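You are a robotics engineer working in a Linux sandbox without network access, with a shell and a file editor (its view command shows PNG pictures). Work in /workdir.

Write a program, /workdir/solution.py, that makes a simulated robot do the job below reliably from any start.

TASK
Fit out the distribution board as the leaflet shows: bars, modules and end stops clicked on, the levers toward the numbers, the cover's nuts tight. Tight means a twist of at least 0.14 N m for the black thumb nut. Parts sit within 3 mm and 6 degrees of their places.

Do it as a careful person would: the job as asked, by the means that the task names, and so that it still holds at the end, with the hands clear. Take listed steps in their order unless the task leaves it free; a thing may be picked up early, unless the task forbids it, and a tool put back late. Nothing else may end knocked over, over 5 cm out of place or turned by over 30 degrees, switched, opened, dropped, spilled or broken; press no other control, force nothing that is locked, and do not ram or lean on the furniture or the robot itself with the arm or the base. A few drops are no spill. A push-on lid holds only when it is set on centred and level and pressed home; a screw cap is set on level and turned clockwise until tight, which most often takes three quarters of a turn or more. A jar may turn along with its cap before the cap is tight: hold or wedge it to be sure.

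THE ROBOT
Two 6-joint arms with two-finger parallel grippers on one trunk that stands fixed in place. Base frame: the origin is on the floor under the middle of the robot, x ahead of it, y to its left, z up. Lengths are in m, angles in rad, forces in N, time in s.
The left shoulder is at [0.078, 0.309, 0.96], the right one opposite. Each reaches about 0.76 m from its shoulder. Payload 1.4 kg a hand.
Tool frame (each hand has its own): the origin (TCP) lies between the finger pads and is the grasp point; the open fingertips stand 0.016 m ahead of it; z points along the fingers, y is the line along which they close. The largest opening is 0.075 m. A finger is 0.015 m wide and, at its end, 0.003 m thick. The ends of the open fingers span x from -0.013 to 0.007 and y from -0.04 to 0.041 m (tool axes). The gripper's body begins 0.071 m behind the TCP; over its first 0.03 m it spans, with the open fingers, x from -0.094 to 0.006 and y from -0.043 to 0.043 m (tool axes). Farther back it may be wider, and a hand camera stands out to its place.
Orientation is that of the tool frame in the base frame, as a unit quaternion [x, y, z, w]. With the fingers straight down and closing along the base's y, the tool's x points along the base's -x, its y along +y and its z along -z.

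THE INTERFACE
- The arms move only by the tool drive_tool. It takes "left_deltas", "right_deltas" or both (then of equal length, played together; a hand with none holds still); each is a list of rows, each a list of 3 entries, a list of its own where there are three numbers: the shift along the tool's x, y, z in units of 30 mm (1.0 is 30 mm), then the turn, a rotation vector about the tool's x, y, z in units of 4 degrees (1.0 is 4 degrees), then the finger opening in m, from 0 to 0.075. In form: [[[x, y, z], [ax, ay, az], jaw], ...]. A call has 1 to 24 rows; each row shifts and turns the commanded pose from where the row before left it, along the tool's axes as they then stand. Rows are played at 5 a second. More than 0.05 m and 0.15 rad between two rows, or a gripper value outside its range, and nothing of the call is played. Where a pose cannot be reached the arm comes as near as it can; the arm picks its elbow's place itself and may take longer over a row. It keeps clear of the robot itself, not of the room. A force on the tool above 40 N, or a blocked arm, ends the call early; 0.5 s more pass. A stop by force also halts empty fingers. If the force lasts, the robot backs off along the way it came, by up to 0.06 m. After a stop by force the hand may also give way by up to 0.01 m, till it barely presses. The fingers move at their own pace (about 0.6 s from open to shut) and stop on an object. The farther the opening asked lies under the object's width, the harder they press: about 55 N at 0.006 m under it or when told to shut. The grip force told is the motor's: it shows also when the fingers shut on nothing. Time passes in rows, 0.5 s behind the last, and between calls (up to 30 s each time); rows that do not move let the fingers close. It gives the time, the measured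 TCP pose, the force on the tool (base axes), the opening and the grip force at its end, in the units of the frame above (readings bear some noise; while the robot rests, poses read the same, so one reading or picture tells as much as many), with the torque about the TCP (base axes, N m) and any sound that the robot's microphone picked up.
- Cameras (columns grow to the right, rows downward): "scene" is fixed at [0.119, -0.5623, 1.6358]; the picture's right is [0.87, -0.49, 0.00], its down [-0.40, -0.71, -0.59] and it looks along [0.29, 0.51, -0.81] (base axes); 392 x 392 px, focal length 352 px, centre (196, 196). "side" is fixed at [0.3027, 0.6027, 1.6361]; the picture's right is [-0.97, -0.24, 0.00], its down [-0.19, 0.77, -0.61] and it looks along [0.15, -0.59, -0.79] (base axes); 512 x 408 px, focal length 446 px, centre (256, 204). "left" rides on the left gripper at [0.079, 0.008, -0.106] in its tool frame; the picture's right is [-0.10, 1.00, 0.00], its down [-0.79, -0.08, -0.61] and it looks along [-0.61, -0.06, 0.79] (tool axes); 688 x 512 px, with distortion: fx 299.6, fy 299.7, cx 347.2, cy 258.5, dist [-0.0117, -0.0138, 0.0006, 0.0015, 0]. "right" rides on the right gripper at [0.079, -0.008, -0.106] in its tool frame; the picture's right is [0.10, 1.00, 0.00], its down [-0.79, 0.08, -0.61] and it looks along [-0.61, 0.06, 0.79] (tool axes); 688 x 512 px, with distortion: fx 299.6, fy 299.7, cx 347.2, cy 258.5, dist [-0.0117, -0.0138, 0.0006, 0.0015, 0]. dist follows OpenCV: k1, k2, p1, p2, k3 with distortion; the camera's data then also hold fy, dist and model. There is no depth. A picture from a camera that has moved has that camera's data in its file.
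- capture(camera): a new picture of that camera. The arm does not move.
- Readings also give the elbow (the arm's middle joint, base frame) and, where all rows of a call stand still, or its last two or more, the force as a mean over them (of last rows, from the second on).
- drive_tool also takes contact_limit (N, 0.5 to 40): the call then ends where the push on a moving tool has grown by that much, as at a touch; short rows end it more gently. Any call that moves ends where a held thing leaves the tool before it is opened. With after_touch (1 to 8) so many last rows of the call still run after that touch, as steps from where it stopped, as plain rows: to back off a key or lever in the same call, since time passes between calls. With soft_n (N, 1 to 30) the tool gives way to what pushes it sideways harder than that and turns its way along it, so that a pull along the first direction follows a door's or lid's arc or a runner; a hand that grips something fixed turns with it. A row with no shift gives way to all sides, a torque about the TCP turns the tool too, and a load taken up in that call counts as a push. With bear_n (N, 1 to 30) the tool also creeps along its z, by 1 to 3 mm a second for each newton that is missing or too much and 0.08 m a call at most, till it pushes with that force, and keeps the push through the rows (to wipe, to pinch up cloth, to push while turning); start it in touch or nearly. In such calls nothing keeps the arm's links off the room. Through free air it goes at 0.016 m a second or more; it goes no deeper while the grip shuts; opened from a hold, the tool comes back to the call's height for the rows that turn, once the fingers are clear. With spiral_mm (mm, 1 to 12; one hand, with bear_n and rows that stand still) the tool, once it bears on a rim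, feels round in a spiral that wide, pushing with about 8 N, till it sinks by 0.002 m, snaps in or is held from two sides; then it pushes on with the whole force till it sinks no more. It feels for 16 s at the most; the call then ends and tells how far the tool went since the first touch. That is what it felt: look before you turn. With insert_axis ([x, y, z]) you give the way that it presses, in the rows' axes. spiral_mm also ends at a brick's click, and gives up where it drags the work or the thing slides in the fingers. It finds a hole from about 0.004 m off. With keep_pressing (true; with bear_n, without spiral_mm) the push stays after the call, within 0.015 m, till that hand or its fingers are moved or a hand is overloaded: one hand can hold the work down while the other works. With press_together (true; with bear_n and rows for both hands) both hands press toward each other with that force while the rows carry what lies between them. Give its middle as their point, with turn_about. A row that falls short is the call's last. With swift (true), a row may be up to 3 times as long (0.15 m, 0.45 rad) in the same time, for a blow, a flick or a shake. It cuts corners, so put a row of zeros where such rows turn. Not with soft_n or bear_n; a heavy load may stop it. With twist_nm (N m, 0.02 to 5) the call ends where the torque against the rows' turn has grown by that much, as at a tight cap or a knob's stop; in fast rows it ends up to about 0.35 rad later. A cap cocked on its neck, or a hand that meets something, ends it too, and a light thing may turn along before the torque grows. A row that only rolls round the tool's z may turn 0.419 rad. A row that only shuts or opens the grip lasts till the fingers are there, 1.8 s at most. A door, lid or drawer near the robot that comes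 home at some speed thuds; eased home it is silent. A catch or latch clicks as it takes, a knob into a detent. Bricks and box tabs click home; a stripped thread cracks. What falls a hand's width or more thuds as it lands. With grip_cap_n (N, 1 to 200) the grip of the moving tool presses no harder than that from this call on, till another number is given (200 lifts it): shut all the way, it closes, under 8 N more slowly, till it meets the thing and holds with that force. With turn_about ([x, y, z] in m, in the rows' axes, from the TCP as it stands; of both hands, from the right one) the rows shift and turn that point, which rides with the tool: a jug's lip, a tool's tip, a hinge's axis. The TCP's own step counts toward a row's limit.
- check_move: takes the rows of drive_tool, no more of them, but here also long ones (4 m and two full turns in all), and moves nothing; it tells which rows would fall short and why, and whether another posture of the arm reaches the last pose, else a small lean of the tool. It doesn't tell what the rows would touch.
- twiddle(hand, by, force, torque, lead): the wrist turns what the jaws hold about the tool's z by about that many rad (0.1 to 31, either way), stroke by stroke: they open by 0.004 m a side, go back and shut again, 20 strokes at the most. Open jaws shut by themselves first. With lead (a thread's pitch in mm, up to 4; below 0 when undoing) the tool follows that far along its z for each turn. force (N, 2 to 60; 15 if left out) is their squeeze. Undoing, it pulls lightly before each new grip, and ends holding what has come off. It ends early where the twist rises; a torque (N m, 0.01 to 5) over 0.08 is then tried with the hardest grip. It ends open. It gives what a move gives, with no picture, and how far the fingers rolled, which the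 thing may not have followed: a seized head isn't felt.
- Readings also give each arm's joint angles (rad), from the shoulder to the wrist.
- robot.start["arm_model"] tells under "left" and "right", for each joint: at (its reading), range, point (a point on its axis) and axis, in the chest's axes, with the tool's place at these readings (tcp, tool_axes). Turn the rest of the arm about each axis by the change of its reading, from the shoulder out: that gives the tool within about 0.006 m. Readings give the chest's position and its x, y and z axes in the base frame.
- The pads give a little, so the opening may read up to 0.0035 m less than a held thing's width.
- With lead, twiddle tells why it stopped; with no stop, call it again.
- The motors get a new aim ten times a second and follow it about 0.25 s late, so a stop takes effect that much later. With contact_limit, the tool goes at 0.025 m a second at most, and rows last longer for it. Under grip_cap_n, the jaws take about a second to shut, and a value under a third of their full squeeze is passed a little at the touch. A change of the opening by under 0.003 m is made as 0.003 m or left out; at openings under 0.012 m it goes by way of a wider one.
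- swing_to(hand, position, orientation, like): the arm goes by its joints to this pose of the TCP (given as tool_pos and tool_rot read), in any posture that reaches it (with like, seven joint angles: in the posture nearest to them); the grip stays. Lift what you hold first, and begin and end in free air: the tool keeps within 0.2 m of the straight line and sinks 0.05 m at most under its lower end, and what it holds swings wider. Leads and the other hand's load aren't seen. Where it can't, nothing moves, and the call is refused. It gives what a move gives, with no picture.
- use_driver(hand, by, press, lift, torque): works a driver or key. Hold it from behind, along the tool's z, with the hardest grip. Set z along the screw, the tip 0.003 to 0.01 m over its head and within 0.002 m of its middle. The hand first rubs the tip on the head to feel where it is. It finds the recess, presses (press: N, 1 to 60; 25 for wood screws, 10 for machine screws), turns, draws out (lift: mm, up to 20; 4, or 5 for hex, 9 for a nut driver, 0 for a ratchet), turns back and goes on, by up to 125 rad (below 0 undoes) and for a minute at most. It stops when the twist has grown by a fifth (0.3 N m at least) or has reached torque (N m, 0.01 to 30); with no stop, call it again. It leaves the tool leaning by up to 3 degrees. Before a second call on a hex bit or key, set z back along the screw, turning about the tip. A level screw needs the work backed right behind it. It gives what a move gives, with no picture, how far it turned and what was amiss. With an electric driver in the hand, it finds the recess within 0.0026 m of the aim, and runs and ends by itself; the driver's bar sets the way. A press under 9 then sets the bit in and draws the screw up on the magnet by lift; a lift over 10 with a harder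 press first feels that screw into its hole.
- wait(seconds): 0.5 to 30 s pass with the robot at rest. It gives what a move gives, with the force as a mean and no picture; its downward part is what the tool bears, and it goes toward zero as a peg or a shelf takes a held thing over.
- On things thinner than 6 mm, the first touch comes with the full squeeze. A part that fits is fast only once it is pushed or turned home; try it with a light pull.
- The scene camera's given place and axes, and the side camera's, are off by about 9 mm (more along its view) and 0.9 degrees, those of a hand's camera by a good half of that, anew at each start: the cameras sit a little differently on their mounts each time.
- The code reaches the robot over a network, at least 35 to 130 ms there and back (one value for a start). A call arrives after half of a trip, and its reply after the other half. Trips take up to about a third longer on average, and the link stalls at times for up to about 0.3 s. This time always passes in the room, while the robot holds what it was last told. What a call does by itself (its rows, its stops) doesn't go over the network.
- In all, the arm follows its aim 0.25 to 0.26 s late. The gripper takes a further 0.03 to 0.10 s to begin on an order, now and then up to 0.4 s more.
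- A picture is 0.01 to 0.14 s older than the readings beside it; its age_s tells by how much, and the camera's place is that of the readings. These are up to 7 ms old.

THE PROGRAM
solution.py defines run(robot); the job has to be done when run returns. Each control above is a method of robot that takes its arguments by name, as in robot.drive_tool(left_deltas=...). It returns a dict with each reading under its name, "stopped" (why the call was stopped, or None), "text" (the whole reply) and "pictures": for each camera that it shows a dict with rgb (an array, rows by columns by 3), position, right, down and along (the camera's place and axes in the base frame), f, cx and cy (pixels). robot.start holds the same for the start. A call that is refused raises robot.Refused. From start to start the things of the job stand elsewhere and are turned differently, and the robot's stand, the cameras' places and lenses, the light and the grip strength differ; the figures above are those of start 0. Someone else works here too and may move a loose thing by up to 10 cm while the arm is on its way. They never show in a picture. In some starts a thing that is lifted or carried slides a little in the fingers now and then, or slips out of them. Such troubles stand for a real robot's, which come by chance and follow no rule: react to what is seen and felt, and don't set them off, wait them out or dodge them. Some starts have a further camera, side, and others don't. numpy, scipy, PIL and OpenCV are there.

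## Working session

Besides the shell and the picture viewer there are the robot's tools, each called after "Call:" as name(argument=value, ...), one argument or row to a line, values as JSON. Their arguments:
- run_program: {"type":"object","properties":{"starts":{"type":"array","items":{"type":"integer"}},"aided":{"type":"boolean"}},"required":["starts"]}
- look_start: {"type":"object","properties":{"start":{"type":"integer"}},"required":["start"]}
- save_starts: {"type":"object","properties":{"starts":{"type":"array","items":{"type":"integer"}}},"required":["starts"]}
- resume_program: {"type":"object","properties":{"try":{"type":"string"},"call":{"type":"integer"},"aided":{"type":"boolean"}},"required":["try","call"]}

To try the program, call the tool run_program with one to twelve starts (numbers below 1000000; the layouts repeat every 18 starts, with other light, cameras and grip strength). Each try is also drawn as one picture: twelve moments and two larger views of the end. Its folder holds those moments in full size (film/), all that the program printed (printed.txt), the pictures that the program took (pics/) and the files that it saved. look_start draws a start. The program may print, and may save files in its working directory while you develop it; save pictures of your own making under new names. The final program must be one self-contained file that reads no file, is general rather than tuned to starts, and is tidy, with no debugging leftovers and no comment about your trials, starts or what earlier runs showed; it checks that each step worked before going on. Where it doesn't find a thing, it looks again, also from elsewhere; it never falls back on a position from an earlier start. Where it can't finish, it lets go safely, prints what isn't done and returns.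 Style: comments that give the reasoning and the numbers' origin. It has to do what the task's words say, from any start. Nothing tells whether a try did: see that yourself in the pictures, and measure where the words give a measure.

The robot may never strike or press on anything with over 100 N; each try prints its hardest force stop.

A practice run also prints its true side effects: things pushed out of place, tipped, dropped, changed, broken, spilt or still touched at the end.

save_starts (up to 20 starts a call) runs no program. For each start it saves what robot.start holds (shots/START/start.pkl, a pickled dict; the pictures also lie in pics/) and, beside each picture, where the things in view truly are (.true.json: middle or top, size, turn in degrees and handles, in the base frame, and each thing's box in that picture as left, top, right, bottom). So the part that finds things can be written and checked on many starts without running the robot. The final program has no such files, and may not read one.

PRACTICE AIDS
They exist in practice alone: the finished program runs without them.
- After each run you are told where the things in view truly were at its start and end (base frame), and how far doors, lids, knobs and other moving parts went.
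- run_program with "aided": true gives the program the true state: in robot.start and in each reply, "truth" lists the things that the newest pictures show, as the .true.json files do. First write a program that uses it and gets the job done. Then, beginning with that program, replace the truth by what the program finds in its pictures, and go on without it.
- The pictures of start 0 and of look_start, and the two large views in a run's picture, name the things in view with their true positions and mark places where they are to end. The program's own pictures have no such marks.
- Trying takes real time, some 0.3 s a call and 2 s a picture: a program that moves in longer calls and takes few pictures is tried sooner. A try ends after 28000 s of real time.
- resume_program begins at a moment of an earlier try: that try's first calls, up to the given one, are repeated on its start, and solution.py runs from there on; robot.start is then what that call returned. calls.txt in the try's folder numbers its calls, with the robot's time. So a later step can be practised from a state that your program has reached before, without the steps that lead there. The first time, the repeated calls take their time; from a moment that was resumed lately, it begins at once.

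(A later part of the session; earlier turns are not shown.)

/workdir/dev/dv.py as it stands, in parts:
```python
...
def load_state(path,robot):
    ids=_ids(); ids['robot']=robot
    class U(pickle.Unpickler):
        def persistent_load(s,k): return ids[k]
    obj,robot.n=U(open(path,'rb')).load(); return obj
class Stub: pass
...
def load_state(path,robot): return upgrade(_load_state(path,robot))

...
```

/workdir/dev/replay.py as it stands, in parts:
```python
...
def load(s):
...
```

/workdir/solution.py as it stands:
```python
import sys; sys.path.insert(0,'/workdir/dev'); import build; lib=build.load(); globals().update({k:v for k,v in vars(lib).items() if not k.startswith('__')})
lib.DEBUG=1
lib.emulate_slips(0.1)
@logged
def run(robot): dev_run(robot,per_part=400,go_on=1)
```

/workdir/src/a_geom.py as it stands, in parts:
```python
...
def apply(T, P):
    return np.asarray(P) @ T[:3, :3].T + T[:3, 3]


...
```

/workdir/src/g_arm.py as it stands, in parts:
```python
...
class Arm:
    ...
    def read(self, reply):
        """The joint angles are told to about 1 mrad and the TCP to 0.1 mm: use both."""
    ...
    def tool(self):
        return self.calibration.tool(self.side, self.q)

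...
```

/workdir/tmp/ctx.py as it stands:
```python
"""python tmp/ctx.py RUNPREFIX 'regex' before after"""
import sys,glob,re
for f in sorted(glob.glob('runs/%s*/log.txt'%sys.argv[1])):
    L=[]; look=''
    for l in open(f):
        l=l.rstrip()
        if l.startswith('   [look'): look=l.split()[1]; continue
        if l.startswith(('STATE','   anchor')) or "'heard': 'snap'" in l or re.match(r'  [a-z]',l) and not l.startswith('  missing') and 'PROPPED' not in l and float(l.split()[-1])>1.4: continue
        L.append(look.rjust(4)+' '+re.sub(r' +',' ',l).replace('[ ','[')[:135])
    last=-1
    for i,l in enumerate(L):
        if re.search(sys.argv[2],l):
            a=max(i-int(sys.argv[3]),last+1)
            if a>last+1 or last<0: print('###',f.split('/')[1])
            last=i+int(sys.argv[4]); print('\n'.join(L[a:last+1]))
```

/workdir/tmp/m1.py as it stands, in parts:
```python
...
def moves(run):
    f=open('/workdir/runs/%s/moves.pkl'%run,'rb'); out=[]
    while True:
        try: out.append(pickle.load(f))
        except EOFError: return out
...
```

Call:
run_program(
  starts=[156,157,158,159,160,161,162,163,164,165,166,167],
)

```text
start 156: the program ran to its end; ended at 3836 s after 1826 calls; force stops 1, the hardest at 40 N; side effects: none; picture: runs/057_start156/film.png
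truly, at the start (base frame, m): black cable entry middle [0.417, 0.271, 0.751], turned 177.0 degrees; black cable entry middle [0.707, -0.274, 0.751], turned -149.0 degrees; copper busbar middle [0.35, -0.04, 0.755], turned -90.0 degrees; board cover middle [0.668, -0.031, 0.771], turned -86.0 degrees; wide red main switch middle [0.309, 0.291, 0.758], turned -9.0 degrees; wide black leakage breaker middle [0.391, -0.381, 0.758], turned -51.0 degrees; yellow band breaker middle [0.538, 0.168, 0.778], turned -84.0 degrees; blue band breaker middle [0.428, 0.219, 0.778], turned -105.0 degrees; blue band breaker middle [0.546, -0.233, 0.778], turned -68.0 degrees; red band breaker middle [0.446, -0.247, 0.778], turned -93.0 degrees; green band breaker middle [0.555, 0.226, 0.778], turned -99.0 degrees; red band breaker middle [0.426, 0.161, 0.778], turned -88.0 degrees; green band breaker middle [0.444, -0.284, 0.778], turned -87.0 degrees; plain blank module middle [0.558, -0.331, 0.749], turned -52.0 degrees; grey end stop middle [0.678, 0.309, 0.745], turned 100.0 degrees; black thumb nut middle [0.356, 0.204, 0.747], turned 12.0 degrees
truly, at the end (base frame, m): black cable entry middle [0.407, 0.02, 0.755], turned -91.0 degrees; black cable entry middle [0.407, -0.101, 0.755], turned -90.0 degrees; copper busbar middle [0.35, -0.04, 0.755], turned -90.0 degrees; board cover middle [0.668, -0.031, 0.771], turned -86.0 degrees; wide red main switch middle [0.485, 0.05, 0.785], turned -90.0 degrees; wide black leakage breaker middle [0.485, 0.014, 0.785], turned -90.0 degrees; yellow band breaker middle [0.485, -0.013, 0.785], turned -90.0 degrees; blue band breaker middle [0.485, -0.031, 0.785], turned -90.0 degrees; blue band breaker middle [0.485, -0.049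, 0.785], turned -90.0 degrees; red band breaker middle [0.485, -0.067, 0.785], turned -90.0 degrees; green band breaker middle [0.485, -0.121, 0.785], turned -90.0 degrees; red band breaker middle [0.485, -0.103, 0.785], turned -90.0 degrees; green band breaker middle [0.485, -0.085, 0.785], turned -90.0 degrees; plain blank module middle [0.485, -0.139, 0.782], turned -90.0 degrees; grey end stop middle [0.605, 0.059, 0.788], turned 43.0 degrees; black thumb nut middle [0.356, 0.204, 0.747], turned 12.0 degrees

start 157: the program ran to its end; ended at 2198 s after 1251 calls; force stops 0; side effects: none; picture: runs/057_start157/film.png
truly, at the start (base frame, m): black cable entry middle [0.629, 0.179, 0.751], turned 105.0 degrees; black cable entry middle [0.647, -0.359, 0.751], turned 116.0 degrees; copper busbar middle [0.437, 0.124, 0.743], turned -180.0 degrees; board cover middle [0.678, -0.04, 0.771], turned -90.0 degrees; wide red main switch middle [0.713, 0.192, 0.758], turned 18.0 degrees; wide black leakage breaker middle [0.51, -0.357, 0.758], turned 155.0 degrees; yellow band breaker middle [0.534, 0.157, 0.778], turned -86.0 degrees; blue band breaker middle [0.393, 0.217, 0.778], turned -99.0 degrees; blue band breaker middle [0.532, -0.268, 0.778], turned -95.0 degrees; red band breaker middle [0.414, -0.213, 0.778], turned -93.0 degrees; green band breaker middle [0.522, 0.244, 0.778], turned -85.0 degrees; red band breaker middle [0.404, 0.151, 0.778], turned -74.0 degrees; green band breaker middle [0.428, -0.29, 0.778], turned -92.0 degrees; plain blank module middle [0.603, -0.264, 0.775], turned 1.0 degrees; grey end stop middle [0.527, 0.352, 0.745], turned -33.0 degrees; black thumb nut middle [0.606, 0.324, 0.747], turned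 -135.0 degrees
truly, at the end (base frame, m): black cable entry middle [0.407, 0.019, 0.755], turned 90.0 degrees; black cable entry middle [0.407, -0.1, 0.755], turned 90.0 degrees; board cover middle [0.485, -0.041, 0.797], turned -90.0 degrees; wide red main switch middle [0.485, 0.05, 0.785], turned -90.0 degrees; wide black leakage breaker middle [0.485, 0.014, 0.785], turned -90.0 degrees; yellow band breaker middle [0.485, -0.013, 0.785], turned -90.0 degrees; blue band breaker middle [0.485, -0.031, 0.785], turned -90.0 degrees; blue band breaker middle [0.485, -0.049, 0.785], turned -90.0 degrees; red band breaker middle [0.485, -0.103, 0.785], turned -90.0 degrees; green band breaker middle [0.485, -0.121, 0.785], turned -90.0 degrees; red band breaker middle [0.485, -0.067, 0.785], turned -90.0 degrees; green band breaker middle [0.485, -0.085, 0.785], turned -90.0 degrees; plain blank module middle [0.485, -0.139, 0.782], turned 90.0 degrees; grey end stop middle [0.485, -0.153, 0.767], turned 90.0 degrees; black thumb nut middle [0.485, 0.093, 0.817], turned -174.0 degrees; black thumb nut middle [0.485, -0.173, 0.817], turned 39.0 degrees

start 158: the program ran to its end; ended at 1914 s after 1124 calls; force stops 0; side effects: none; picture: runs/057_start158/film.png
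truly, at the start (base frame, m): black cable entry middle [0.35, 0.311, 0.751], turned 126.0 degrees; black cable entry middle [0.535, -0.368, 0.751], turned -76.0 degrees; copper busbar middle [0.3, -0.081, 0.743], turned -95.0 degrees; board cover middle [0.67, -0.051, 0.771], turned -88.0 degrees; wide red main switch middle [0.535, 0.374, 0.758], turned -7.0 degrees; wide black leakage breaker middle [0.658, -0.353, 0.758], turned 0.0 degrees; yellow band breaker middle [0.547, 0.14, 0.778], turned -102.0 degrees; blue band breaker middle [0.397, 0.247, 0.778], turned -111.0 degrees; blue band breaker middle [0.544, -0.29, 0.778], turned -94.0 degrees; red band breaker middle [0.408, -0.211, 0.778], turned -100.0 degrees; green band breaker middle [0.547, 0.209, 0.778], turned -103.0 degrees; red band breaker middle [0.435, 0.163, 0.778], turned -73.0 degrees; green band breaker middle [0.443, -0.276, 0.778], turned -66.0 degrees; plain blank module middle [0.545, -0.235, 0.775], turned -92.0 degrees; grey end stop middle [0.637, 0.199, 0.745], turned -122.0 degrees; black thumb nut middle [0.439, 0.397, 0.747], turned 118.0 degrees
truly, at the end (base frame, m): black cable entry middle [0.407, 0.02, 0.755], turned -90.0 degrees; black cable entry middle [0.407, -0.101, 0.755], turned 90.0 degrees; copper busbar middle [0.448, -0.069, 0.796], turned 90.0 degrees; board cover middle [0.485, -0.04, 0.797], turned -90.0 degrees; wide red main switch middle [0.485, 0.05, 0.785], turned -90.0 degrees; wide black leakage breaker middle [0.485, 0.014, 0.785], turned -90.0 degrees; yellow band breaker middle [0.485, -0.013, 0.785], turned -90.0 degrees; blue band breaker middle [0.485, -0.031, 0.785], turned -90.0 degrees; blue band breaker middle [0.485, -0.049, 0.785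], turned -90.0 degrees; red band breaker middle [0.485, -0.067, 0.785], turned -90.0 degrees; green band breaker middle [0.485, -0.121, 0.785], turned -90.0 degrees; red band breaker middle [0.485, -0.103, 0.785], turned -90.0 degrees; green band breaker middle [0.485, -0.085, 0.785], turned -90.0 degrees; plain blank module middle [0.485, -0.139, 0.782], turned -90.0 degrees; grey end stop middle [0.485, 0.073, 0.767], turned -90.0 degrees; black thumb nut middle [0.485, 0.093, 0.817], turned 89.0 degrees

start 159: the program ran to its end; ended at 2144 s after 1238 calls; force stops 0; side effects: none; picture: runs/057_start159/film.png
truly, at the start (base frame, m): black cable entry middle [0.524, 0.325, 0.751], turned -3.0 degrees; black cable entry middle [0.659, -0.326, 0.751], turned 147.0 degrees; copper busbar middle [0.35, 0.01, 0.755], turned -90.0 degrees; board cover middle [0.67, 0.026, 0.771], turned -86.0 degrees; wide red main switch middle [0.703, 0.251, 0.758], turned -23.0 degrees; wide black leakage breaker middle [0.573, -0.285, 0.758], turned 112.0 degrees; yellow band breaker middle [0.549, 0.221, 0.778], turned -94.0 degrees; blue band breaker middle [0.444, 0.271, 0.778], turned -91.0 degrees; blue band breaker middle [0.647, -0.19, 0.778], turned -73.0 degrees; red band breaker middle [0.368, -0.187, 0.778], turned -93.0 degrees; green band breaker middle [0.547, 0.28, 0.778], turned -106.0 degrees; red band breaker middle [0.445, 0.216, 0.778], turned -76.0 degrees; green band breaker middle [0.5, -0.208, 0.778], turned -96.0 degrees; plain blank module middle [0.441, -0.344, 0.749], turned 177.0 degrees; grey end stop middle [0.556, 0.385, 0.745], turned 114.0 degrees; black thumb nut middle [0.385, 0.323, 0.747], turned 81.0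 degrees
truly, at the end (base frame, m): black cable entry middle [0.407, 0.07, 0.755], turned -90.0 degrees; black cable entry middle [0.407, -0.05, 0.755], turned -90.0 degrees; copper busbar middle [0.448, -0.018, 0.796], turned -90.0 degrees; board cover middle [0.484, 0.01, 0.797], turned -90.0 degrees; wide red main switch middle [0.485, 0.1, 0.785], turned -90.0 degrees; wide black leakage breaker middle [0.485, 0.064, 0.785], turned -90.0 degrees; yellow band breaker middle [0.485, 0.037, 0.785], turned -90.0 degrees; blue band breaker middle [0.485, 0.019, 0.785], turned -90.0 degrees; blue band breaker middle [0.485, 0.001, 0.785], turned -90.0 degrees; red band breaker middle [0.485, -0.017, 0.785], turned -90.0 degrees; green band breaker middle [0.485, -0.071, 0.785], turned -90.0 degrees; red band breaker middle [0.485, -0.053, 0.785], turned -90.0 degrees; green band breaker middle [0.485, -0.035, 0.785], turned -90.0 degrees; plain blank module middle [0.485, -0.089, 0.782], turned -90.0 degrees; grey end stop middle [0.485, 0.123, 0.767], turned 90.0 degrees; black thumb nut middle [0.485, 0.143, 0.817], turned 56.0 degrees

start 160: the program ran to its end; ended at 1655 s after 942 calls; force stops 0; side effects: none; picture: runs/057_start160/film.png
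truly, at the start (base frame, m): black cable entry middle [0.696, 0.343, 0.751], turned -38.0 degrees; black cable entry middle [0.46, -0.254, 0.751], turned -107.0 degrees; copper busbar middle [0.35, 0.01, 0.755], turned -90.0 degrees; board cover middle [0.688, 0.011, 0.771], turned -90.0 degrees; wide red main switch middle [0.517, 0.393, 0.758], turned -176.0 degrees; wide black leakage breaker middle [0.575, -0.304, 0.758], turned -60.0 degrees; yellow band breaker middle [0.588, 0.189, 0.778], turned -96.0 degrees; blue band breaker middle [0.564, 0.298, 0.778], turned -93.0 degrees; blue band breaker middle [0.545, -0.24, 0.778], turned -89.0 degrees; red band breaker middle [0.425, -0.194, 0.778], turned -91.0 degrees; green band breaker middle [0.473, 0.251, 0.778], turned -105.0 degrees; red band breaker middle [0.412, 0.198, 0.778], turned -100.0 degrees; green band breaker middle [0.382, -0.264, 0.778], turned -90.0 degrees; plain blank module middle [0.527, -0.177, 0.749], turned 153.0 degrees; grey end stop middle [0.679, 0.224, 0.745], turned 99.0 degrees; black thumb nut middle [0.357, 0.326, 0.747], turned 121.0 degrees
truly, at the end (base frame, m): black cable entry middle [0.407, 0.07, 0.755], turned -90.0 degrees; black cable entry middle [0.407, -0.05, 0.755], turned -90.0 degrees; copper busbar middle [0.448, -0.016, 0.796], turned -90.0 degrees; board cover middle [0.484, 0.01, 0.797], turned -90.0 degrees; wide red main switch middle [0.485, 0.1, 0.785], turned -90.0 degrees; wide black leakage breaker middle [0.485, 0.064, 0.785], turned -90.0 degrees; yellow band breaker middle [0.485, 0.037, 0.785], turned -90.0 degrees; blue band breaker middle [0.485, 0.019, 0.785], turned -89.0 degrees; blue band breaker middle [0.485, 0.001, 0.785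], turned -90.0 degrees; red band breaker middle [0.485, -0.017, 0.785], turned -90.0 degrees; green band breaker middle [0.485, -0.071, 0.785], turned -90.0 degrees; red band breaker middle [0.485, -0.053, 0.785], turned -90.0 degrees; green band breaker middle [0.485, -0.035, 0.785], turned -90.0 degrees; plain blank module middle [0.485, -0.089, 0.782], turned -90.0 degrees; grey end stop middle [0.485, -0.103, 0.767], turned 90.0 degrees; black thumb nut middle [0.485, 0.143, 0.817], turned 77.0 degrees

start 161: the program ran to its end; ended at 1749 s after 881 calls; force stops 0; side effects: none; picture: runs/057_start161/film.png
truly, at the start (base frame, m): black cable entry middle [0.343, 0.105, 0.751], turned -138.0 degrees; black cable entry middle [0.446, -0.351, 0.751], turned 168.0 degrees; copper busbar middle [0.523, 0.006, 0.749], turned -85.0 degrees; board cover middle [0.676, -0.031, 0.771], turned -89.0 degrees; wide red main switch middle [0.747, 0.276, 0.758], turned 58.0 degrees; wide black leakage breaker middle [0.744, -0.324, 0.758], turned -104.0 degrees; yellow band breaker middle [0.578, 0.16, 0.778], turned -72.0 degrees; blue band breaker middle [0.443, 0.252, 0.778], turned -103.0 degrees; blue band breaker middle [0.542, -0.336, 0.778], turned -88.0 degrees; red band breaker middle [0.477, -0.242, 0.778], turned -76.0 degrees; green band breaker middle [0.603, 0.225, 0.778], turned -110.0 degrees; red band breaker middle [0.405, 0.172, 0.778], turned -111.0 degrees; green band breaker middle [0.438, -0.29, 0.778], turned -88.0 degrees; plain blank module middle [0.342, -0.359, 0.749], turned -132.0 degrees; grey end stop middle [0.603, 0.346, 0.745], turned -31.0 degrees; black thumb nut middle [0.333, 0.331, 0.747],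 turned -117.0 degrees
truly, at the end (base frame, m): black cable entry middle [0.207, -0.102, 0.057], turned -75.0 degrees; black cable entry middle [0.407, 0.02, 0.755], turned 90.0 degrees; copper busbar middle [0.296, 0.023, 0.743], turned -121.0 degrees; board cover middle [0.676, -0.031, 0.771], turned -89.0 degrees; wide red main switch middle [0.485, 0.05, 0.785], turned -90.0 degrees; wide black leakage breaker middle [0.485, 0.014, 0.785], turned -90.0 degrees; yellow band breaker middle [0.487, -0.058, 0.761], turned 72.0 degrees; blue band breaker middle [0.443, 0.252, 0.778], turned -103.0 degrees; blue band breaker middle [0.543, -0.336, 0.778], turned -87.0 degrees; red band breaker middle [0.477, -0.242, 0.778], turned -76.0 degrees; green band breaker middle [0.603, 0.225, 0.778], turned -110.0 degrees; red band breaker middle [0.405, 0.172, 0.778], turned -111.0 degrees; green band breaker middle [0.438, -0.29, 0.778], turned -88.0 degrees; plain blank module middle [0.342, -0.359, 0.749], turned -132.0 degrees; grey end stop middle [0.603, 0.346, 0.745], turned -31.0 degrees; black thumb nut middle [0.333, 0.331, 0.747], turned -117.0 degrees

start 162: the program ran to its end; ended at 2625 s after 1334 calls; force stops 0; side effects: board busbar on the floor; picture: runs/057_start162/film.png
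truly, at the start (base frame, m): black cable entry middle [0.532, 0.367, 0.751], turned 145.0 degrees; black cable entry middle [0.541, -0.219, 0.751], turned 108.0 degrees; copper busbar middle [0.313, 0.073, 0.743], turned 101.0 degrees; board cover middle [0.676, -0.035, 0.771], turned -90.0 degrees; wide red main switch middle [0.365, 0.316, 0.758], turned -139.0 degrees; wide black leakage breaker middle [0.715, -0.26, 0.758], turned -85.0 degrees; yellow band breaker middle [0.575, 0.161, 0.778], turned -102.0 degrees; blue band breaker middle [0.343, 0.208, 0.778], turned -68.0 degrees; blue band breaker middle [0.594, -0.281, 0.778], turned -103.0 degrees; red band breaker middle [0.461, -0.242, 0.778], turned -87.0 degrees; green band breaker middle [0.472, 0.216, 0.778], turned -72.0 degrees; red band breaker middle [0.443, 0.141, 0.778], turned -90.0 degrees; green band breaker middle [0.424, -0.332, 0.778], turned -103.0 degrees; plain blank module middle [0.581, -0.366, 0.749], turned 35.0 degrees; grey end stop middle [0.691, 0.212, 0.745], turned -42.0 degrees; black thumb nut middle [0.381, 0.091, 0.747], turned 96.0 degrees
truly, at the end (base frame, m): black cable entry middle [0.407, 0.02, 0.755], turned 90.0 degrees; black cable entry middle [0.407, -0.101, 0.755], turned -90.0 degrees; copper busbar middle [0.317, 0.026, 0.003], turned -147.0 degrees; board cover middle [0.676, -0.035, 0.771], turned -90.0 degrees; wide red main switch middle [0.485, 0.05, 0.785], turned -90.0 degrees; wide black leakage breaker middle [0.485, 0.014, 0.785], turned -90.0 degrees; yellow band breaker middle [0.485, -0.013, 0.785], turned -90.0 degrees; blue band breaker middle [0.485, -0.031, 0.785], turned -90.0 degrees; blue band breaker middle [0.485, -0.049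, 0.785], turned -90.0 degrees; red band breaker middle [0.485, -0.067, 0.785], turned -90.0 degrees; green band breaker middle [0.433, -0.044, 0.795], turned 0.0 degrees; red band breaker middle [0.485, -0.103, 0.785], turned -90.0 degrees; green band breaker middle [0.485, -0.085, 0.785], turned -90.0 degrees; plain blank module middle [0.485, -0.139, 0.782], turned -90.0 degrees; grey end stop middle [0.485, 0.073, 0.767], turned 90.0 degrees; black thumb nut middle [0.381, 0.091, 0.747], turned 96.0 degrees

start 163: the program ran to its end; ended at 2076 s after 1177 calls; force stops 0; side effects: none; picture: runs/057_start163/film.png
truly, at the start (base frame, m): black cable entry middle [0.709, 0.123, 0.751], turned 103.0 degrees; black cable entry middle [0.395, -0.213, 0.751], turned -79.0 degrees; copper busbar middle [0.382, -0.064, 0.743], turned -85.0 degrees; board cover middle [0.671, -0.08, 0.771], turned -86.0 degrees; wide red main switch middle [0.766, 0.205, 0.758], turned 4.0 degrees; wide black leakage breaker middle [0.35, -0.415, 0.758], turned 59.0 degrees; yellow band breaker middle [0.552, 0.113, 0.778], turned -97.0 degrees; blue band breaker middle [0.443, 0.15, 0.778], turned -79.0 degrees; blue band breaker middle [0.542, -0.379, 0.778], turned -70.0 degrees; red band breaker middle [0.466, -0.286, 0.778], turned -64.0 degrees; green band breaker middle [0.543, 0.203, 0.778], turned -100.0 degrees; red band breaker middle [0.431, 0.101, 0.778], turned -98.0 degrees; green band breaker middle [0.362, -0.319, 0.778], turned -106.0 degrees; plain blank module middle [0.605, -0.282, 0.749], turned 4.0 degrees; grey end stop middle [0.498, 0.302, 0.745], turned 114.0 degrees; black thumb nut middle [0.394, 0.238, 0.747], turned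 45.0 degrees
truly, at the end (base frame, m): black cable entry middle [0.407, -0.03, 0.755], turned -90.0 degrees; black cable entry middle [0.407, -0.151, 0.755], turned -90.0 degrees; copper busbar middle [0.448, -0.116, 0.796], turned -89.0 degrees; board cover middle [0.485, -0.091, 0.797], turned -90.0 degrees; wide red main switch middle [0.485, 0.0, 0.785], turned -90.0 degrees; wide black leakage breaker middle [0.485, -0.036, 0.785], turned -90.0 degrees; yellow band breaker middle [0.485, -0.063, 0.785], turned -90.0 degrees; blue band breaker middle [0.485, -0.081, 0.785], turned -90.0 degrees; blue band breaker middle [0.485, -0.099, 0.785], turned -90.0 degrees; red band breaker middle [0.485, -0.117, 0.785], turned -90.0 degrees; green band breaker middle [0.485, -0.171, 0.785], turned -90.0 degrees; red band breaker middle [0.485, -0.153, 0.785], turned -90.0 degrees; green band breaker middle [0.485, -0.135, 0.785], turned -90.0 degrees; plain blank module middle [0.485, -0.189, 0.782], turned -90.0 degrees; black thumb nut middle [0.485, 0.043, 0.817], turned -1.0 degrees; grey end stop middle [0.485, -0.203, 0.767], turned 90.0 degrees

start 164: the program ran to its end; ended at 2790 s after 1480 calls; force stops 0; side effects: board blank on the floor; picture: runs/057_start164/film.png
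truly, at the start (base frame, m): black cable entry middle [0.374, 0.367, 0.751], turned 3.0 degrees; black cable entry middle [0.346, -0.332, 0.751], turned -145.0 degrees; copper busbar middle [0.528, -0.023, 0.748], turned -90.0 degrees; board cover middle [0.668, -0.044, 0.771], turned -91.0 degrees; wide red main switch middle [0.466, 0.326, 0.758], turned 146.0 degrees; wide black leakage breaker middle [0.687, -0.342, 0.758], turned -114.0 degrees; yellow band breaker middle [0.544, 0.169, 0.778], turned -88.0 degrees; blue band breaker middle [0.435, 0.218, 0.778], turned -85.0 degrees; blue band breaker middle [0.556, -0.306, 0.778], turned -73.0 degrees; red band breaker middle [0.394, -0.23, 0.778], turned -90.0 degrees; green band breaker middle [0.544, 0.225, 0.778], turned -63.0 degrees; red band breaker middle [0.375, 0.14, 0.778], turned -92.0 degrees; green band breaker middle [0.374, -0.278, 0.778], turned -92.0 degrees; plain blank module middle [0.552, -0.25, 0.775], turned -80.0 degrees; grey end stop middle [0.741, 0.245, 0.745], turned -106.0 degrees; black thumb nut middle [0.67, 0.238, 0.747], turned 4.0 degrees
truly, at the end (base frame, m): black cable entry middle [0.407, 0.02, 0.755], turned -90.0 degrees; black cable entry middle [0.407, -0.101, 0.755], turned -90.0 degrees; copper busbar middle [0.448, -0.068, 0.796], turned 90.0 degrees; board cover middle [0.484, -0.041, 0.797], turned -90.0 degrees; wide red main switch middle [0.485, 0.05, 0.785], turned -90.0 degrees; wide black leakage breaker middle [0.485, 0.014, 0.785], turned -90.0 degrees; yellow band breaker middle [0.485, -0.013, 0.785], turned -90.0 degrees; blue band breaker middle [0.485, -0.031, 0.785], turned -90.0 degrees; blue band breaker middle [0.485, -0.049, 0.785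], turned -90.0 degrees; red band breaker middle [0.485, -0.067, 0.785], turned -90.0 degrees; green band breaker middle [0.485, -0.121, 0.785], turned -90.0 degrees; red band breaker middle [0.485, -0.103, 0.785], turned -90.0 degrees; green band breaker middle [0.485, -0.085, 0.785], turned -90.0 degrees; plain blank module middle [0.759, -0.746, 0.035], turned -158.0 degrees; grey end stop middle [0.485, -0.153, 0.767], turned 90.0 degrees; black thumb nut middle [0.485, 0.093, 0.817], turned -39.0 degrees

start 165: the program ran to its end; ended at 2279 s after 1337 calls; force stops 0; side effects: none; picture: runs/057_start165/film.png
truly, at the start (base frame, m): black cable entry middle [0.421, 0.22, 0.751], turned 25.0 degrees; black cable entry middle [0.501, -0.472, 0.751], turned 170.0 degrees; copper busbar middle [0.439, -0.119, 0.743], turned -85.0 degrees; board cover middle [0.722, -0.133, 0.771], turned -86.0 degrees; wide red main switch middle [0.749, 0.105, 0.758], turned 38.0 degrees; wide black leakage breaker middle [0.644, -0.482, 0.758], turned -76.0 degrees; yellow band breaker middle [0.626, 0.073, 0.778], turned -90.0 degrees; blue band breaker middle [0.436, 0.1, 0.778], turned -92.0 degrees; blue band breaker middle [0.623, -0.368, 0.778], turned -81.0 degrees; red band breaker middle [0.488, -0.323, 0.778], turned -99.0 degrees; green band breaker middle [0.615, 0.154, 0.778], turned -66.0 degrees; red band breaker middle [0.496, 0.05, 0.778], turned -84.0 degrees; green band breaker middle [0.456, -0.384, 0.778], turned -83.0 degrees; plain blank module middle [0.78, -0.388, 0.749], turned -127.0 degrees; grey end stop middle [0.631, 0.25, 0.745], turned 103.0 degrees; black thumb nut middle [0.556, 0.226, 0.747], turned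 -139.0 degrees
truly, at the end (base frame, m): black cable entry middle [0.457, -0.08, 0.755], turned -90.0 degrees; black cable entry middle [0.457, -0.2, 0.755], turned -90.0 degrees; copper busbar middle [0.498, -0.168, 0.796], turned -90.0 degrees; board cover middle [0.536, -0.14, 0.797], turned -90.0 degrees; wide red main switch middle [0.535, -0.05, 0.785], turned -90.0 degrees; wide black leakage breaker middle [0.535, -0.086, 0.785], turned -90.0 degrees; yellow band breaker middle [0.535, -0.113, 0.785], turned -90.0 degrees; blue band breaker middle [0.535, -0.131, 0.785], turned -90.0 degrees; blue band breaker middle [0.535, -0.149, 0.785], turned -90.0 degrees; red band breaker middle [0.535, -0.167, 0.785], turned -90.0 degrees; green band breaker middle [0.535, -0.221, 0.785], turned -90.0 degrees; red band breaker middle [0.535, -0.203, 0.785], turned -90.0 degrees; green band breaker middle [0.535, -0.185, 0.785], turned -90.0 degrees; plain blank module middle [0.535, -0.239, 0.782], turned -90.0 degrees; grey end stop middle [0.535, -0.027, 0.767], turned -90.0 degrees; black thumb nut middle [0.535, -0.007, 0.817], turned -170.0 degrees

start 166: the program ran to its end; ended at 1999 s after 1098 calls; force stops 0; side effects: board breaker1 on the floor; picture: runs/057_start166/film.png
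truly, at the start (base frame, m): black cable entry middle [0.463, 0.163, 0.751], turned -124.0 degrees; black cable entry middle [0.518, -0.41, 0.751], turned 37.0 degrees; copper busbar middle [0.328, -0.201, 0.743], turned -145.0 degrees; board cover middle [0.678, -0.09, 0.771], turned -90.0 degrees; wide red main switch middle [0.668, 0.165, 0.758], turned 149.0 degrees; wide black leakage breaker middle [0.613, -0.428, 0.758], turned 107.0 degrees; yellow band breaker middle [0.547, 0.089, 0.778], turned -103.0 degrees; blue band breaker middle [0.376, 0.194, 0.778], turned -72.0 degrees; blue band breaker middle [0.576, -0.332, 0.778], turned -75.0 degrees; red band breaker middle [0.379, -0.286, 0.778], turned -93.0 degrees; green band breaker middle [0.537, 0.176, 0.778], turned -74.0 degrees; red band breaker middle [0.431, 0.104, 0.778], turned -100.0 degrees; green band breaker middle [0.449, -0.336, 0.778], turned -77.0 degrees; plain blank module middle [0.483, -0.27, 0.775], turned -97.0 degrees; grey end stop middle [0.568, 0.288, 0.745], turned 70.0 degrees; black thumb nut middle [0.323, 0.039, 0.747], turned 170.0 degrees
truly, at the end (base frame, m): black cable entry middle [0.407, -0.031, 0.755], turned -90.0 degrees; black cable entry middle [0.406, -0.15, 0.755], turned 90.0 degrees; copper busbar middle [0.328, -0.201, 0.743], turned -145.0 degrees; board cover middle [0.678, -0.09, 0.771], turned -90.0 degrees; wide red main switch middle [0.485, 0.0, 0.785], turned -90.0 degrees; wide black leakage breaker middle [0.485, -0.036, 0.785], turned -90.0 degrees; yellow band breaker middle [0.485, -0.063, 0.785], turned -90.0 degrees; blue band breaker middle [0.62, -0.08, 0.009], turned -111.0 degrees; blue band breaker middle [0.485, -0.081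, 0.785], turned -90.0 degrees; red band breaker middle [0.485, -0.099, 0.785], turned -90.0 degrees; green band breaker middle [0.381, -0.366, 0.778], turned 90.0 degrees; red band breaker middle [0.431, 0.104, 0.778], turned -100.0 degrees; green band breaker middle [0.463, -0.166, 0.76], turned 0.0 degrees; plain blank module middle [0.483, -0.27, 0.775], turned -97.0 degrees; grey end stop middle [0.568, 0.288, 0.745], turned 70.0 degrees; black thumb nut middle [0.33, -0.01, 0.747], turned 155.0 degrees

start 167: the program ran to its end; ended at 1854 s after 1079 calls; force stops 0; side effects: none; picture: runs/057_start167/film.png
truly, at the start (base frame, m): black cable entry middle [0.488, 0.306, 0.751], turned -152.0 degrees; black cable entry middle [0.667, -0.323, 0.751], turned 83.0 degrees; copper busbar middle [0.303, -0.063, 0.743], turned 97.0 degrees; board cover middle [0.682, -0.049, 0.771], turned -88.0 degrees; wide red main switch middle [0.735, 0.225, 0.758], turned -168.0 degrees; wide black leakage breaker middle [0.499, -0.363, 0.758], turned 15.0 degrees; yellow band breaker middle [0.55, 0.136, 0.778], turned -100.0 degrees; blue band breaker middle [0.433, 0.234, 0.778], turned -85.0 degrees; blue band breaker middle [0.616, -0.281, 0.778], turned -88.0 degrees; red band breaker middle [0.432, -0.224, 0.778], turned -109.0 degrees; green band breaker middle [0.539, 0.207, 0.778], turned -72.0 degrees; red band breaker middle [0.425, 0.183, 0.778], turned -95.0 degrees; green band breaker middle [0.455, -0.288, 0.778], turned -89.0 degrees; plain blank module middle [0.54, -0.236, 0.775], turned -93.0 degrees; grey end stop middle [0.65, 0.167, 0.745], turned -81.0 degrees; black thumb nut middle [0.307, 0.049, 0.747], turned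 23.0 degrees
truly, at the end (base frame, m): black cable entry middle [0.407, 0.02, 0.755], turned 90.0 degrees; black cable entry middle [0.407, -0.1, 0.755], turned -90.0 degrees; board cover middle [0.485, -0.041, 0.797], turned -90.0 degrees; wide red main switch middle [0.485, 0.05, 0.785], turned -90.0 degrees; wide black leakage breaker middle [0.485, 0.014, 0.785], turned -90.0 degrees; yellow band breaker middle [0.485, -0.013, 0.785], turned -90.0 degrees; blue band breaker middle [0.485, -0.031, 0.785], turned -90.0 degrees; blue band breaker middle [0.485, -0.049, 0.785], turned -90.0 degrees; red band breaker middle [0.485, -0.067, 0.785], turned -90.0 degrees; green band breaker middle [0.485, -0.121, 0.785], turned -90.0 degrees; red band breaker middle [0.485, -0.103, 0.785], turned -90.0 degrees; green band breaker middle [0.485, -0.085, 0.785], turned -90.0 degrees; plain blank module middle [0.485, -0.139, 0.782], turned -90.0 degrees; grey end stop middle [0.485, 0.073, 0.767], turned -90.0 degrees; black thumb nut middle [0.485, 0.093, 0.817], turned -13.0 degrees; grey end stop middle [0.485, -0.153, 0.767], turned 90.0 degrees
```

```bash
cd /workdir; cp backup/solution_v1.py solution.py; for d in runs/057_start*; do echo "== $d"; grep -E '^(END|GAVE UP|DROP|WATCHDOG|EXC|Traceback)|has slipped from' $d/log.txt | cut -c1-110; done
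```

```text
== runs/057_start156
DROP leakage breaker [ 0.378 -0.322  0.88 ] height 121 call 402
DROP red breaker [ 0.387 -0.301  0.872] height 93 call 561
DROP red breaker [ 0.402 -0.214  0.875] height 96 call 623
green breaker: the green breaker has slipped from the right hand
DROP green breaker [0.435 0.121 0.877] height 97 call 777
DROP green breaker [0.437 0.193 0.882] height 103 call 808
DROP green breaker [ 0.481 -0.141  0.897] height 119 call 856
green breaker: the green breaker has slipped from the right hand
DROP end stop [ 0.529 -0.045  0.877] height 132 call 1002
GAVE UP end stop
GAVE UP busbar
END t=3836 calls 1826
== runs/057_start157
DROP cable entry [0.39  0.354 0.776] height 26 call 137
DROP cable entry [ 0.47  -0.158  0.86 ] height 108 call 200
DROP main switch [0.445 0.174 0.918] height 135 call 330
DROP main switch [0.491 0.132 0.908] height 127 call 360
DROP red breaker [0.409 0.147 0.823] height 45 call 393
END t=2198 calls 1251
== runs/057_start158
DROP red breaker [0.388 0.179 0.8  ] height 22 call 524
DROP cover [ 0.526 -0.031  0.889] height 107 call 816
END t=1914 calls 1124
== runs/057_start159
cable entry: the blue breaker has slipped from the right hand
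DROP blue breaker [0.416 0.376 0.875] height 97 call 449
DROP blue breaker [ 0.526 -0.244  0.843] height 94 call 510
DROP end stop [ 0.392 -0.066  0.86 ] height 106 call 872
END t=2144 calls 1238
== runs/057_start160
END t=1655 calls 942
== runs/057_start161
Traceback (most recent call last):
DROP cable entry [0.397 0.047 0.843] height 93 call 197
DROP cable entry [ 0.465 -0.215  0.846] height 95 call 232
GAVE UP cable entry
DROP yellow breaker [ 0.481 -0.008  0.877] height 98 call 618
GAVE UP yellow breaker
END t=1749 calls 881
== runs/057_start162
DROP green bar [ 0.405 -0.232  0.854] height 96 call 214
DROP green breaker [ 0.48  -0.081  0.899] height 121 call 625
GAVE UP green breaker
GAVE UP busbar
END t=2625 calls 1334
== runs/057_start163
DROP end stop [0.445 0.072 0.855] height 95 call 673
END t=2076 calls 1177
== runs/057_start164
DROP main switch [0.442 0.322 0.843] height 66 call 211
DROP blank module [ 0.471 -0.204  0.886] height 109 call 575
WATCHDOG
GAVE UP blank module
DROP busbar [0.374 0.447 0.834] height 91 call 1132
END t=2790 calls 1480
== runs/057_start165
DROP blank module [ 0.513 -0.399  0.831] height 82 call 777
DROP end stop [0.432 0.041 0.877] height 117 call 915
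END t=2279 calls 1337
== runs/057_start166
DROP yellow breaker [0.343 0.261 0.833] height 55 call 311
DROP yellow breaker [0.381 0.355 0.844] height 95 call 343
DROP yellow breaker [0.343 0.098 0.85 ] height 72 call 408
DROP blue breaker [ 0.481 -0.062  0.882] height 103 call 493
GAVE UP blue breaker
DROP green breaker [ 0.478 -0.137  0.873] height 95 call 700
DROP green breaker [0.35  0.054 0.81 ] height 61 call 1016
WATCHDOG
GAVE UP green breaker
END t=1999 calls 1098
== runs/057_start167
DROP blue bar [0.407 0.053 0.916] height 158 call 38
DROP end stop [ 0.437 -0.236  0.855] height 104 call 718
END t=1854 calls 1079
```

```bash
cd /workdir; for d in runs/057_start*; do echo "== $d"; grep -E '^[a-z ]+: ' $d/log.txt | grep -v emulated | cut -c1-90 | uniq -c; done | head -120
```

```text
== runs/057_start156
      1 cable entry: the cable entry does not go in
      1 cable entry: the cable entry is not where it was
      1 cable entry: the right arm was stopped: stopped in row 7 (right hand): the force on the to
      1 cable entry: the cable entry is not where it was
      2 green breaker: the green breaker has slipped from the right hand
      2 end stop: there is no way to bring the end stop to its seat
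      1 end stop: the end stop is not where it was
      2 end stop: the jaws have missed the end stop
      3 end stop: there is no way to bring the end stop to its seat
      4 end stop: the end stop is not where it was
      1 end stop: the jaws have missed the end stop
      1 end stop: the end stop is not where it was
      2 end stop: the jaws have missed the end stop
      1 end stop: the end stop is not where it was
      3 end stop: there is no way to bring the end stop to its seat
      3 end stop: the jaws have missed the end stop
      1 busbar: the end stop is not where it was
      1 busbar: the jaws have missed the end stop
      1 busbar: the end stop is not where it was
      4 busbar: the jaws have missed the end stop
      1 busbar: the end stop is not where it was
      2 busbar: the jaws have missed the end stop
      2 busbar: the end stop is not where it was
      1 busbar: the jaws have missed the end stop
      1 busbar: the end stop is not where it was
      1 busbar: the jaws have missed the end stop
== runs/057_start157
== runs/057_start158
      1 cable entry: the cable entry is not where it was
      1 main switch: no free way for the right arm
      1 end stop: the fingers do not get round the end stop
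      1 cover: the fingers do not get round the cover
== runs/057_start159
      1 cable entry: the cable entry is not where it was
      1 cable entry: the blue breaker has slipped from the right hand
== runs/057_start160
== runs/057_start161
      1 blue bar: the busbar cannot be put aside
      1 blue bar: list.remove(x): x not in list
      3 yellow breaker: the jaws have missed the yellow breaker
      1 yellow breaker: the yellow breaker is not where it was
== runs/057_start162
      1 blue bar: the jaws have missed the blue bar
      2 blue bar: the blue bar is not where it was
      2 main switch: no free way for the right arm
      2 green breaker: the jaws have missed the green breaker
      1 green breaker: the green breaker is not where it was
      1 end stop: the fingers do not get round the end stop
      6 busbar: something is in the way of the busbar
== runs/057_start163
      3 cable entry: the cable entry is not where it was
      1 thumb nut: the fingers do not get round the nut
== runs/057_start164
      1 blank module: the jaws have missed the blank module
      1 blank module: the blank module is not where it was
      2 blank module: the jaws have missed the blank module
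      2 blank module: the blank module is not where it was
      2 blank module: the jaws have missed the blank module
      2 blank module: the blank module is not where it was
      1 end stop: the fingers do not get round the end stop
      1 thumb nut: the fingers do not get round the nut
== runs/057_start165
      1 blue bar: the blue bar does not go in
      1 green bar: the jaws have missed the green bar
      1 green bar: the right arm cannot reach there
      1 green bar: the green bar is not where it was
      1 green bar: the jaws have missed the green bar
      1 busbar: the busbar is not where it was
== runs/057_start166
      1 green bar: the green bar is not where it was
      9 green breaker: something is in the way of the green breaker
== runs/057_start167
      1 cable entry: the cable entry is not where it was
      1 yellow breaker: the fingers do not get round the yellow breaker
```

```bash
cd /workdir; cat > tmp/sl2.py <<'E'
exec(open('dev/head.txt').read())
import glob,pickle,re,os
for d in sorted(glob.glob('runs/0[45]*')):
    if not os.path.exists(d+'/log.txt') or not os.path.exists(d+'/moves.pkl'): continue
    L=open(d+'/log.txt').read().split('\n')
    ns=[]
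    for i,l in enumerate(L):
        if 'has slipped from' in l:
            c=[x for x in L[max(0,i-4):i] if x.startswith('   [call')]
            ns.append((int(c[-1].split()[1]) if c else None,c[-1][20:90] if c else '',l))
    if not ns: continue
    robot=Stub(); robot.start=None
    try: sc=load_state(sorted(glob.glob(d+'/p*.state'))[0],robot)
    except Exception as e: print(d,'nostate'); continue
    M=[]; f=open(d+'/moves.pkl','rb')
    while True:
        try: M.append(pickle.load(f))
        except EOFError: break
    for n,c,l in ns:
        m=[m for m in M if m['n']==n and m['held']]
        if not m: print(d[5:],n,l[:60]); continue
        m=m[0]; p=apply(inv(sc.base.T)@sc.calibration.tool(m['side'],m['after']),PAD)
        print(d[5:],n,m['held'],m['who'][1:],'rows',len(m['cmds']),(p*1e3).round(),'BASE' if abs(p[0])<.1 and abs(p[1])<.16 else '')
E
python tmp/sl2.py 2>&1 | head -70
```

```text
041_start6 None yellow breaker: the yellow breaker has slipped from the left
047_start102 38 blue bar ['travel', 'hand_over'] rows 18 [-16. 386. 106.] 
047_start102 482 blue breaker ['rise', 'pick'] rows 8 [  61. -193.  114.] 
047_start102 510 blue breaker ['rise', 'pick'] rows 9 [  47. -186.  107.] 
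047_start105 274 main switch ['travel', 'hover'] rows 17 [-164.  130.   86.] 
047_start107 287 yellow breaker ['travel', 'hover'] rows 17 [-40. 128. 181.] BASE
047_start109 721 green breaker ['travel', 'hover'] rows 24 [ 32. 298. 120.] 
050_start110 272 green bar ['follow', 'rise'] rows 9 [-188. -124.   50.] 
050_start111 None red breaker: the red breaker has slipped from the right hand
050_start116 598 blue breaker ['follow', 'rise'] rows 3 [-89. 294.  78.] 
050_start116 None red breaker: the red breaker has slipped from the right hand
050_start117 426 main switch ['follow', 'travel'] rows 16 [-104.  444.   99.] 
050_start117 877 red breaker ['follow', 'rise'] rows 6 [-124. -132.   48.] 
052_start122 107 green bar ['travel', 'hand_over'] rows 22 [-117.   56.  143.] 
052_start122 139 green bar ['travel', 'hand_over'] rows 19 [-107.   47.  105.] 
052_start122 510 green breaker ['travel', 'hover'] rows 10 [ -18. -198.  147.] 
052_start125 304 leakage breaker ['rise', 'pick'] rows 12 [ 232. -254.   64.] 
052_start125 643 red breaker ['travel', 'hover'] rows 17 [-83. 208. 160.] 
052_start125 705 green breaker ['travel', 'hover'] rows 23 [-133.  124.   88.] 
052_start128 249 leakage breaker ['travel', 'hover'] rows 16 [ 140. -318.  110.] 
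052_start128 308 yellow breaker ['rise', 'pick'] rows 3 [ 64. 207.  79.] 
052_start128 472 red breaker ['travel', 'hover'] rows 11 [ -89. -193.   84.] 
052_start129 446 blue breaker ['travel', 'hover'] rows 12 [  26. -120.  156.] BASE
052_start130 253 leakage breaker ['rise', 'pick'] rows 8 [-172.  225.  104.] 
052_start131 505 blue breaker ['rise', 'pick'] rows 3 [-48. 273.  80.] 
054_start132 249 leakage breaker ['travel', 'hover'] rows 24 [  76. -304.  101.] 
057_start156 679 green breaker ['follow', 'rise'] rows 3 [ -41. -247.   80.] 
057_start156 904 green breaker ['follow', 'rise'] rows 3 [ -77. -216.   80.] 
057_start159 205 blue breaker ['follow', 'travel'] rows 23 [ 127. -185.  156.] 
```

```bash
cd /workdir; python tmp/ctx.py 057_start161 'Traceback' 32 12 | cut -c1-150 | head -70
```

```text
### 057_start161
      reconsidered leakage breaker leakage breaker 1.5953197038966174
     SURVEY
      red breaker [0.396 0.179 0.778] 1.33
      busbar [0.516 0.016 0.748] PROPPED 1.37
      leakage breaker [0.742 -0.31 0.758] 1.37
      missing []
     ===== 0 blue bar
     PLAN busbar piL36/18 inf t=28 call 29 cpu 65
  31  locate busbar edges 0.70/258 colours 0.67 [0.654 -0.05 -0.228] [-0.23 -1.789 -0.117]
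  36  locate busbar edges 0.75/97 colours 0.64 [0.008 -0.18 -0.015] [-0.187 0.449 0.166]
  36  closed 16.8 on 17.6 miss [-1.037 0.76 -0.459]
  36  held busbar edges 0.47/0 shown 1.00 [-0.3 -0.1 -0.2][-0.2 -4.1 0. ] wide 0.41 [-0.2 -0.1 -0.2][-0.3 -4.6 -0. ]
  39 PLAN busbar laL0/18 inf t=70 call 39 cpu 69
  39  held busbar edges 0.64/0 shown 1.00 [-0.8 -0.1 -0.2][-0.1 0.4 0.2] wide 0.57 [-1.1 -0.2 -0.1][-0.1 1.7 0.2]
  41 PLAN busbar piL34/6~-5 inf t=82 call 44 cpu 82
  46  locate busbar edges 0.65/149 colours 0.54 [-0.88 7.641 -7.593] [2.116 0.219 -0.085]
  46 PLAN busbar piL17/18 inf t=99 call 46 cpu 92
  48  locate busbar edges 0.82/106 colours 0.63 [0.577 -2.192 -0.794] [-5.942 0.46 0.056]
  51  locate busbar edges 0.43/122 colours 0.65 [0.032 0.316 1.479] [-13.678 0.45 -0.518]
  51 PLAN busbar piR34/18 inf t=118 call 52 cpu 102
  55  locate busbar edges 0.84/355 colours 0.80 [-0.006 -0.648 2.094] [-34.116 -0.138 1.453]
  55 PLAN busbar piL1/20 inf t=136 call 55 cpu 116
  58  locate busbar edges 0.69/233 colours 0.55 [1.1 -0.489 -2.481] [-0.498 -1.954 -0.399]
  58  settle 3 [-0.216 0.029 -1.642] miss 1.0 room 0.87 [4.8 -2.2 -3.2]
  63  locate busbar edges 0.74/228 colours 0.62 [-0.411 0.161 0.785] [-1.029 0.128 -0.119]
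  63  closed 19.2 on 20.4 miss [-0.841 1.428 -0.347]
  63  held busbar edges 0.71/0 shown 1.00 [-0.4 -0.2 -0.9][-0.1 0.7 0.7] wide 0.70 [-0.4 -0.3 -1. ][-0.8 0.8 0.7]
  67 blue bar: the busbar cannot be put aside
  67 PLAN busbar laL0/20 inf t=168 call 68 cpu 120
  67  held busbar edges 0.70/0 shown 1.00 [-0.4 -0.2 -0.8][-0.3 1.4 0.5] wide 0.70 [-0.4 -0.3 -1. ][-2.7 1.1 0.5]
  70 Traceback (most recent call last):
  70  File "/workdir/src/o_job.py", line 142, in install
  70  put_aside(scene, stray, doubt)
  70  ~~~~~~~~~^^^^^^^^^^^^^^^^^^^^^
  70  File "/workdir/src/o_job.py", line 88, in put_aside
  70  if advance(scene, thing, seat, doubt, True, away_from).endswith("down") and thing.flat:
  70  ~~~~~~~^^^^^^^^^^^^^^^^^^^^^^^^^^^^^^^^^^^^^^^^^^^^
  70  File "/workdir/src/o_job.py", line 77, in advance
  70  ACTIONS[step.verb](scene, thing, *steps)
  70  ~~~~~~~~~~~~~~~~~~^^^^^^^^^^^^^^^^^^^^^^
  70  File "/workdir/src/n_actions.py", line 141, in lay_down
  70  scene.forget(thing)
  70  ~~~~~~~~~~~~^^^^^^^
```

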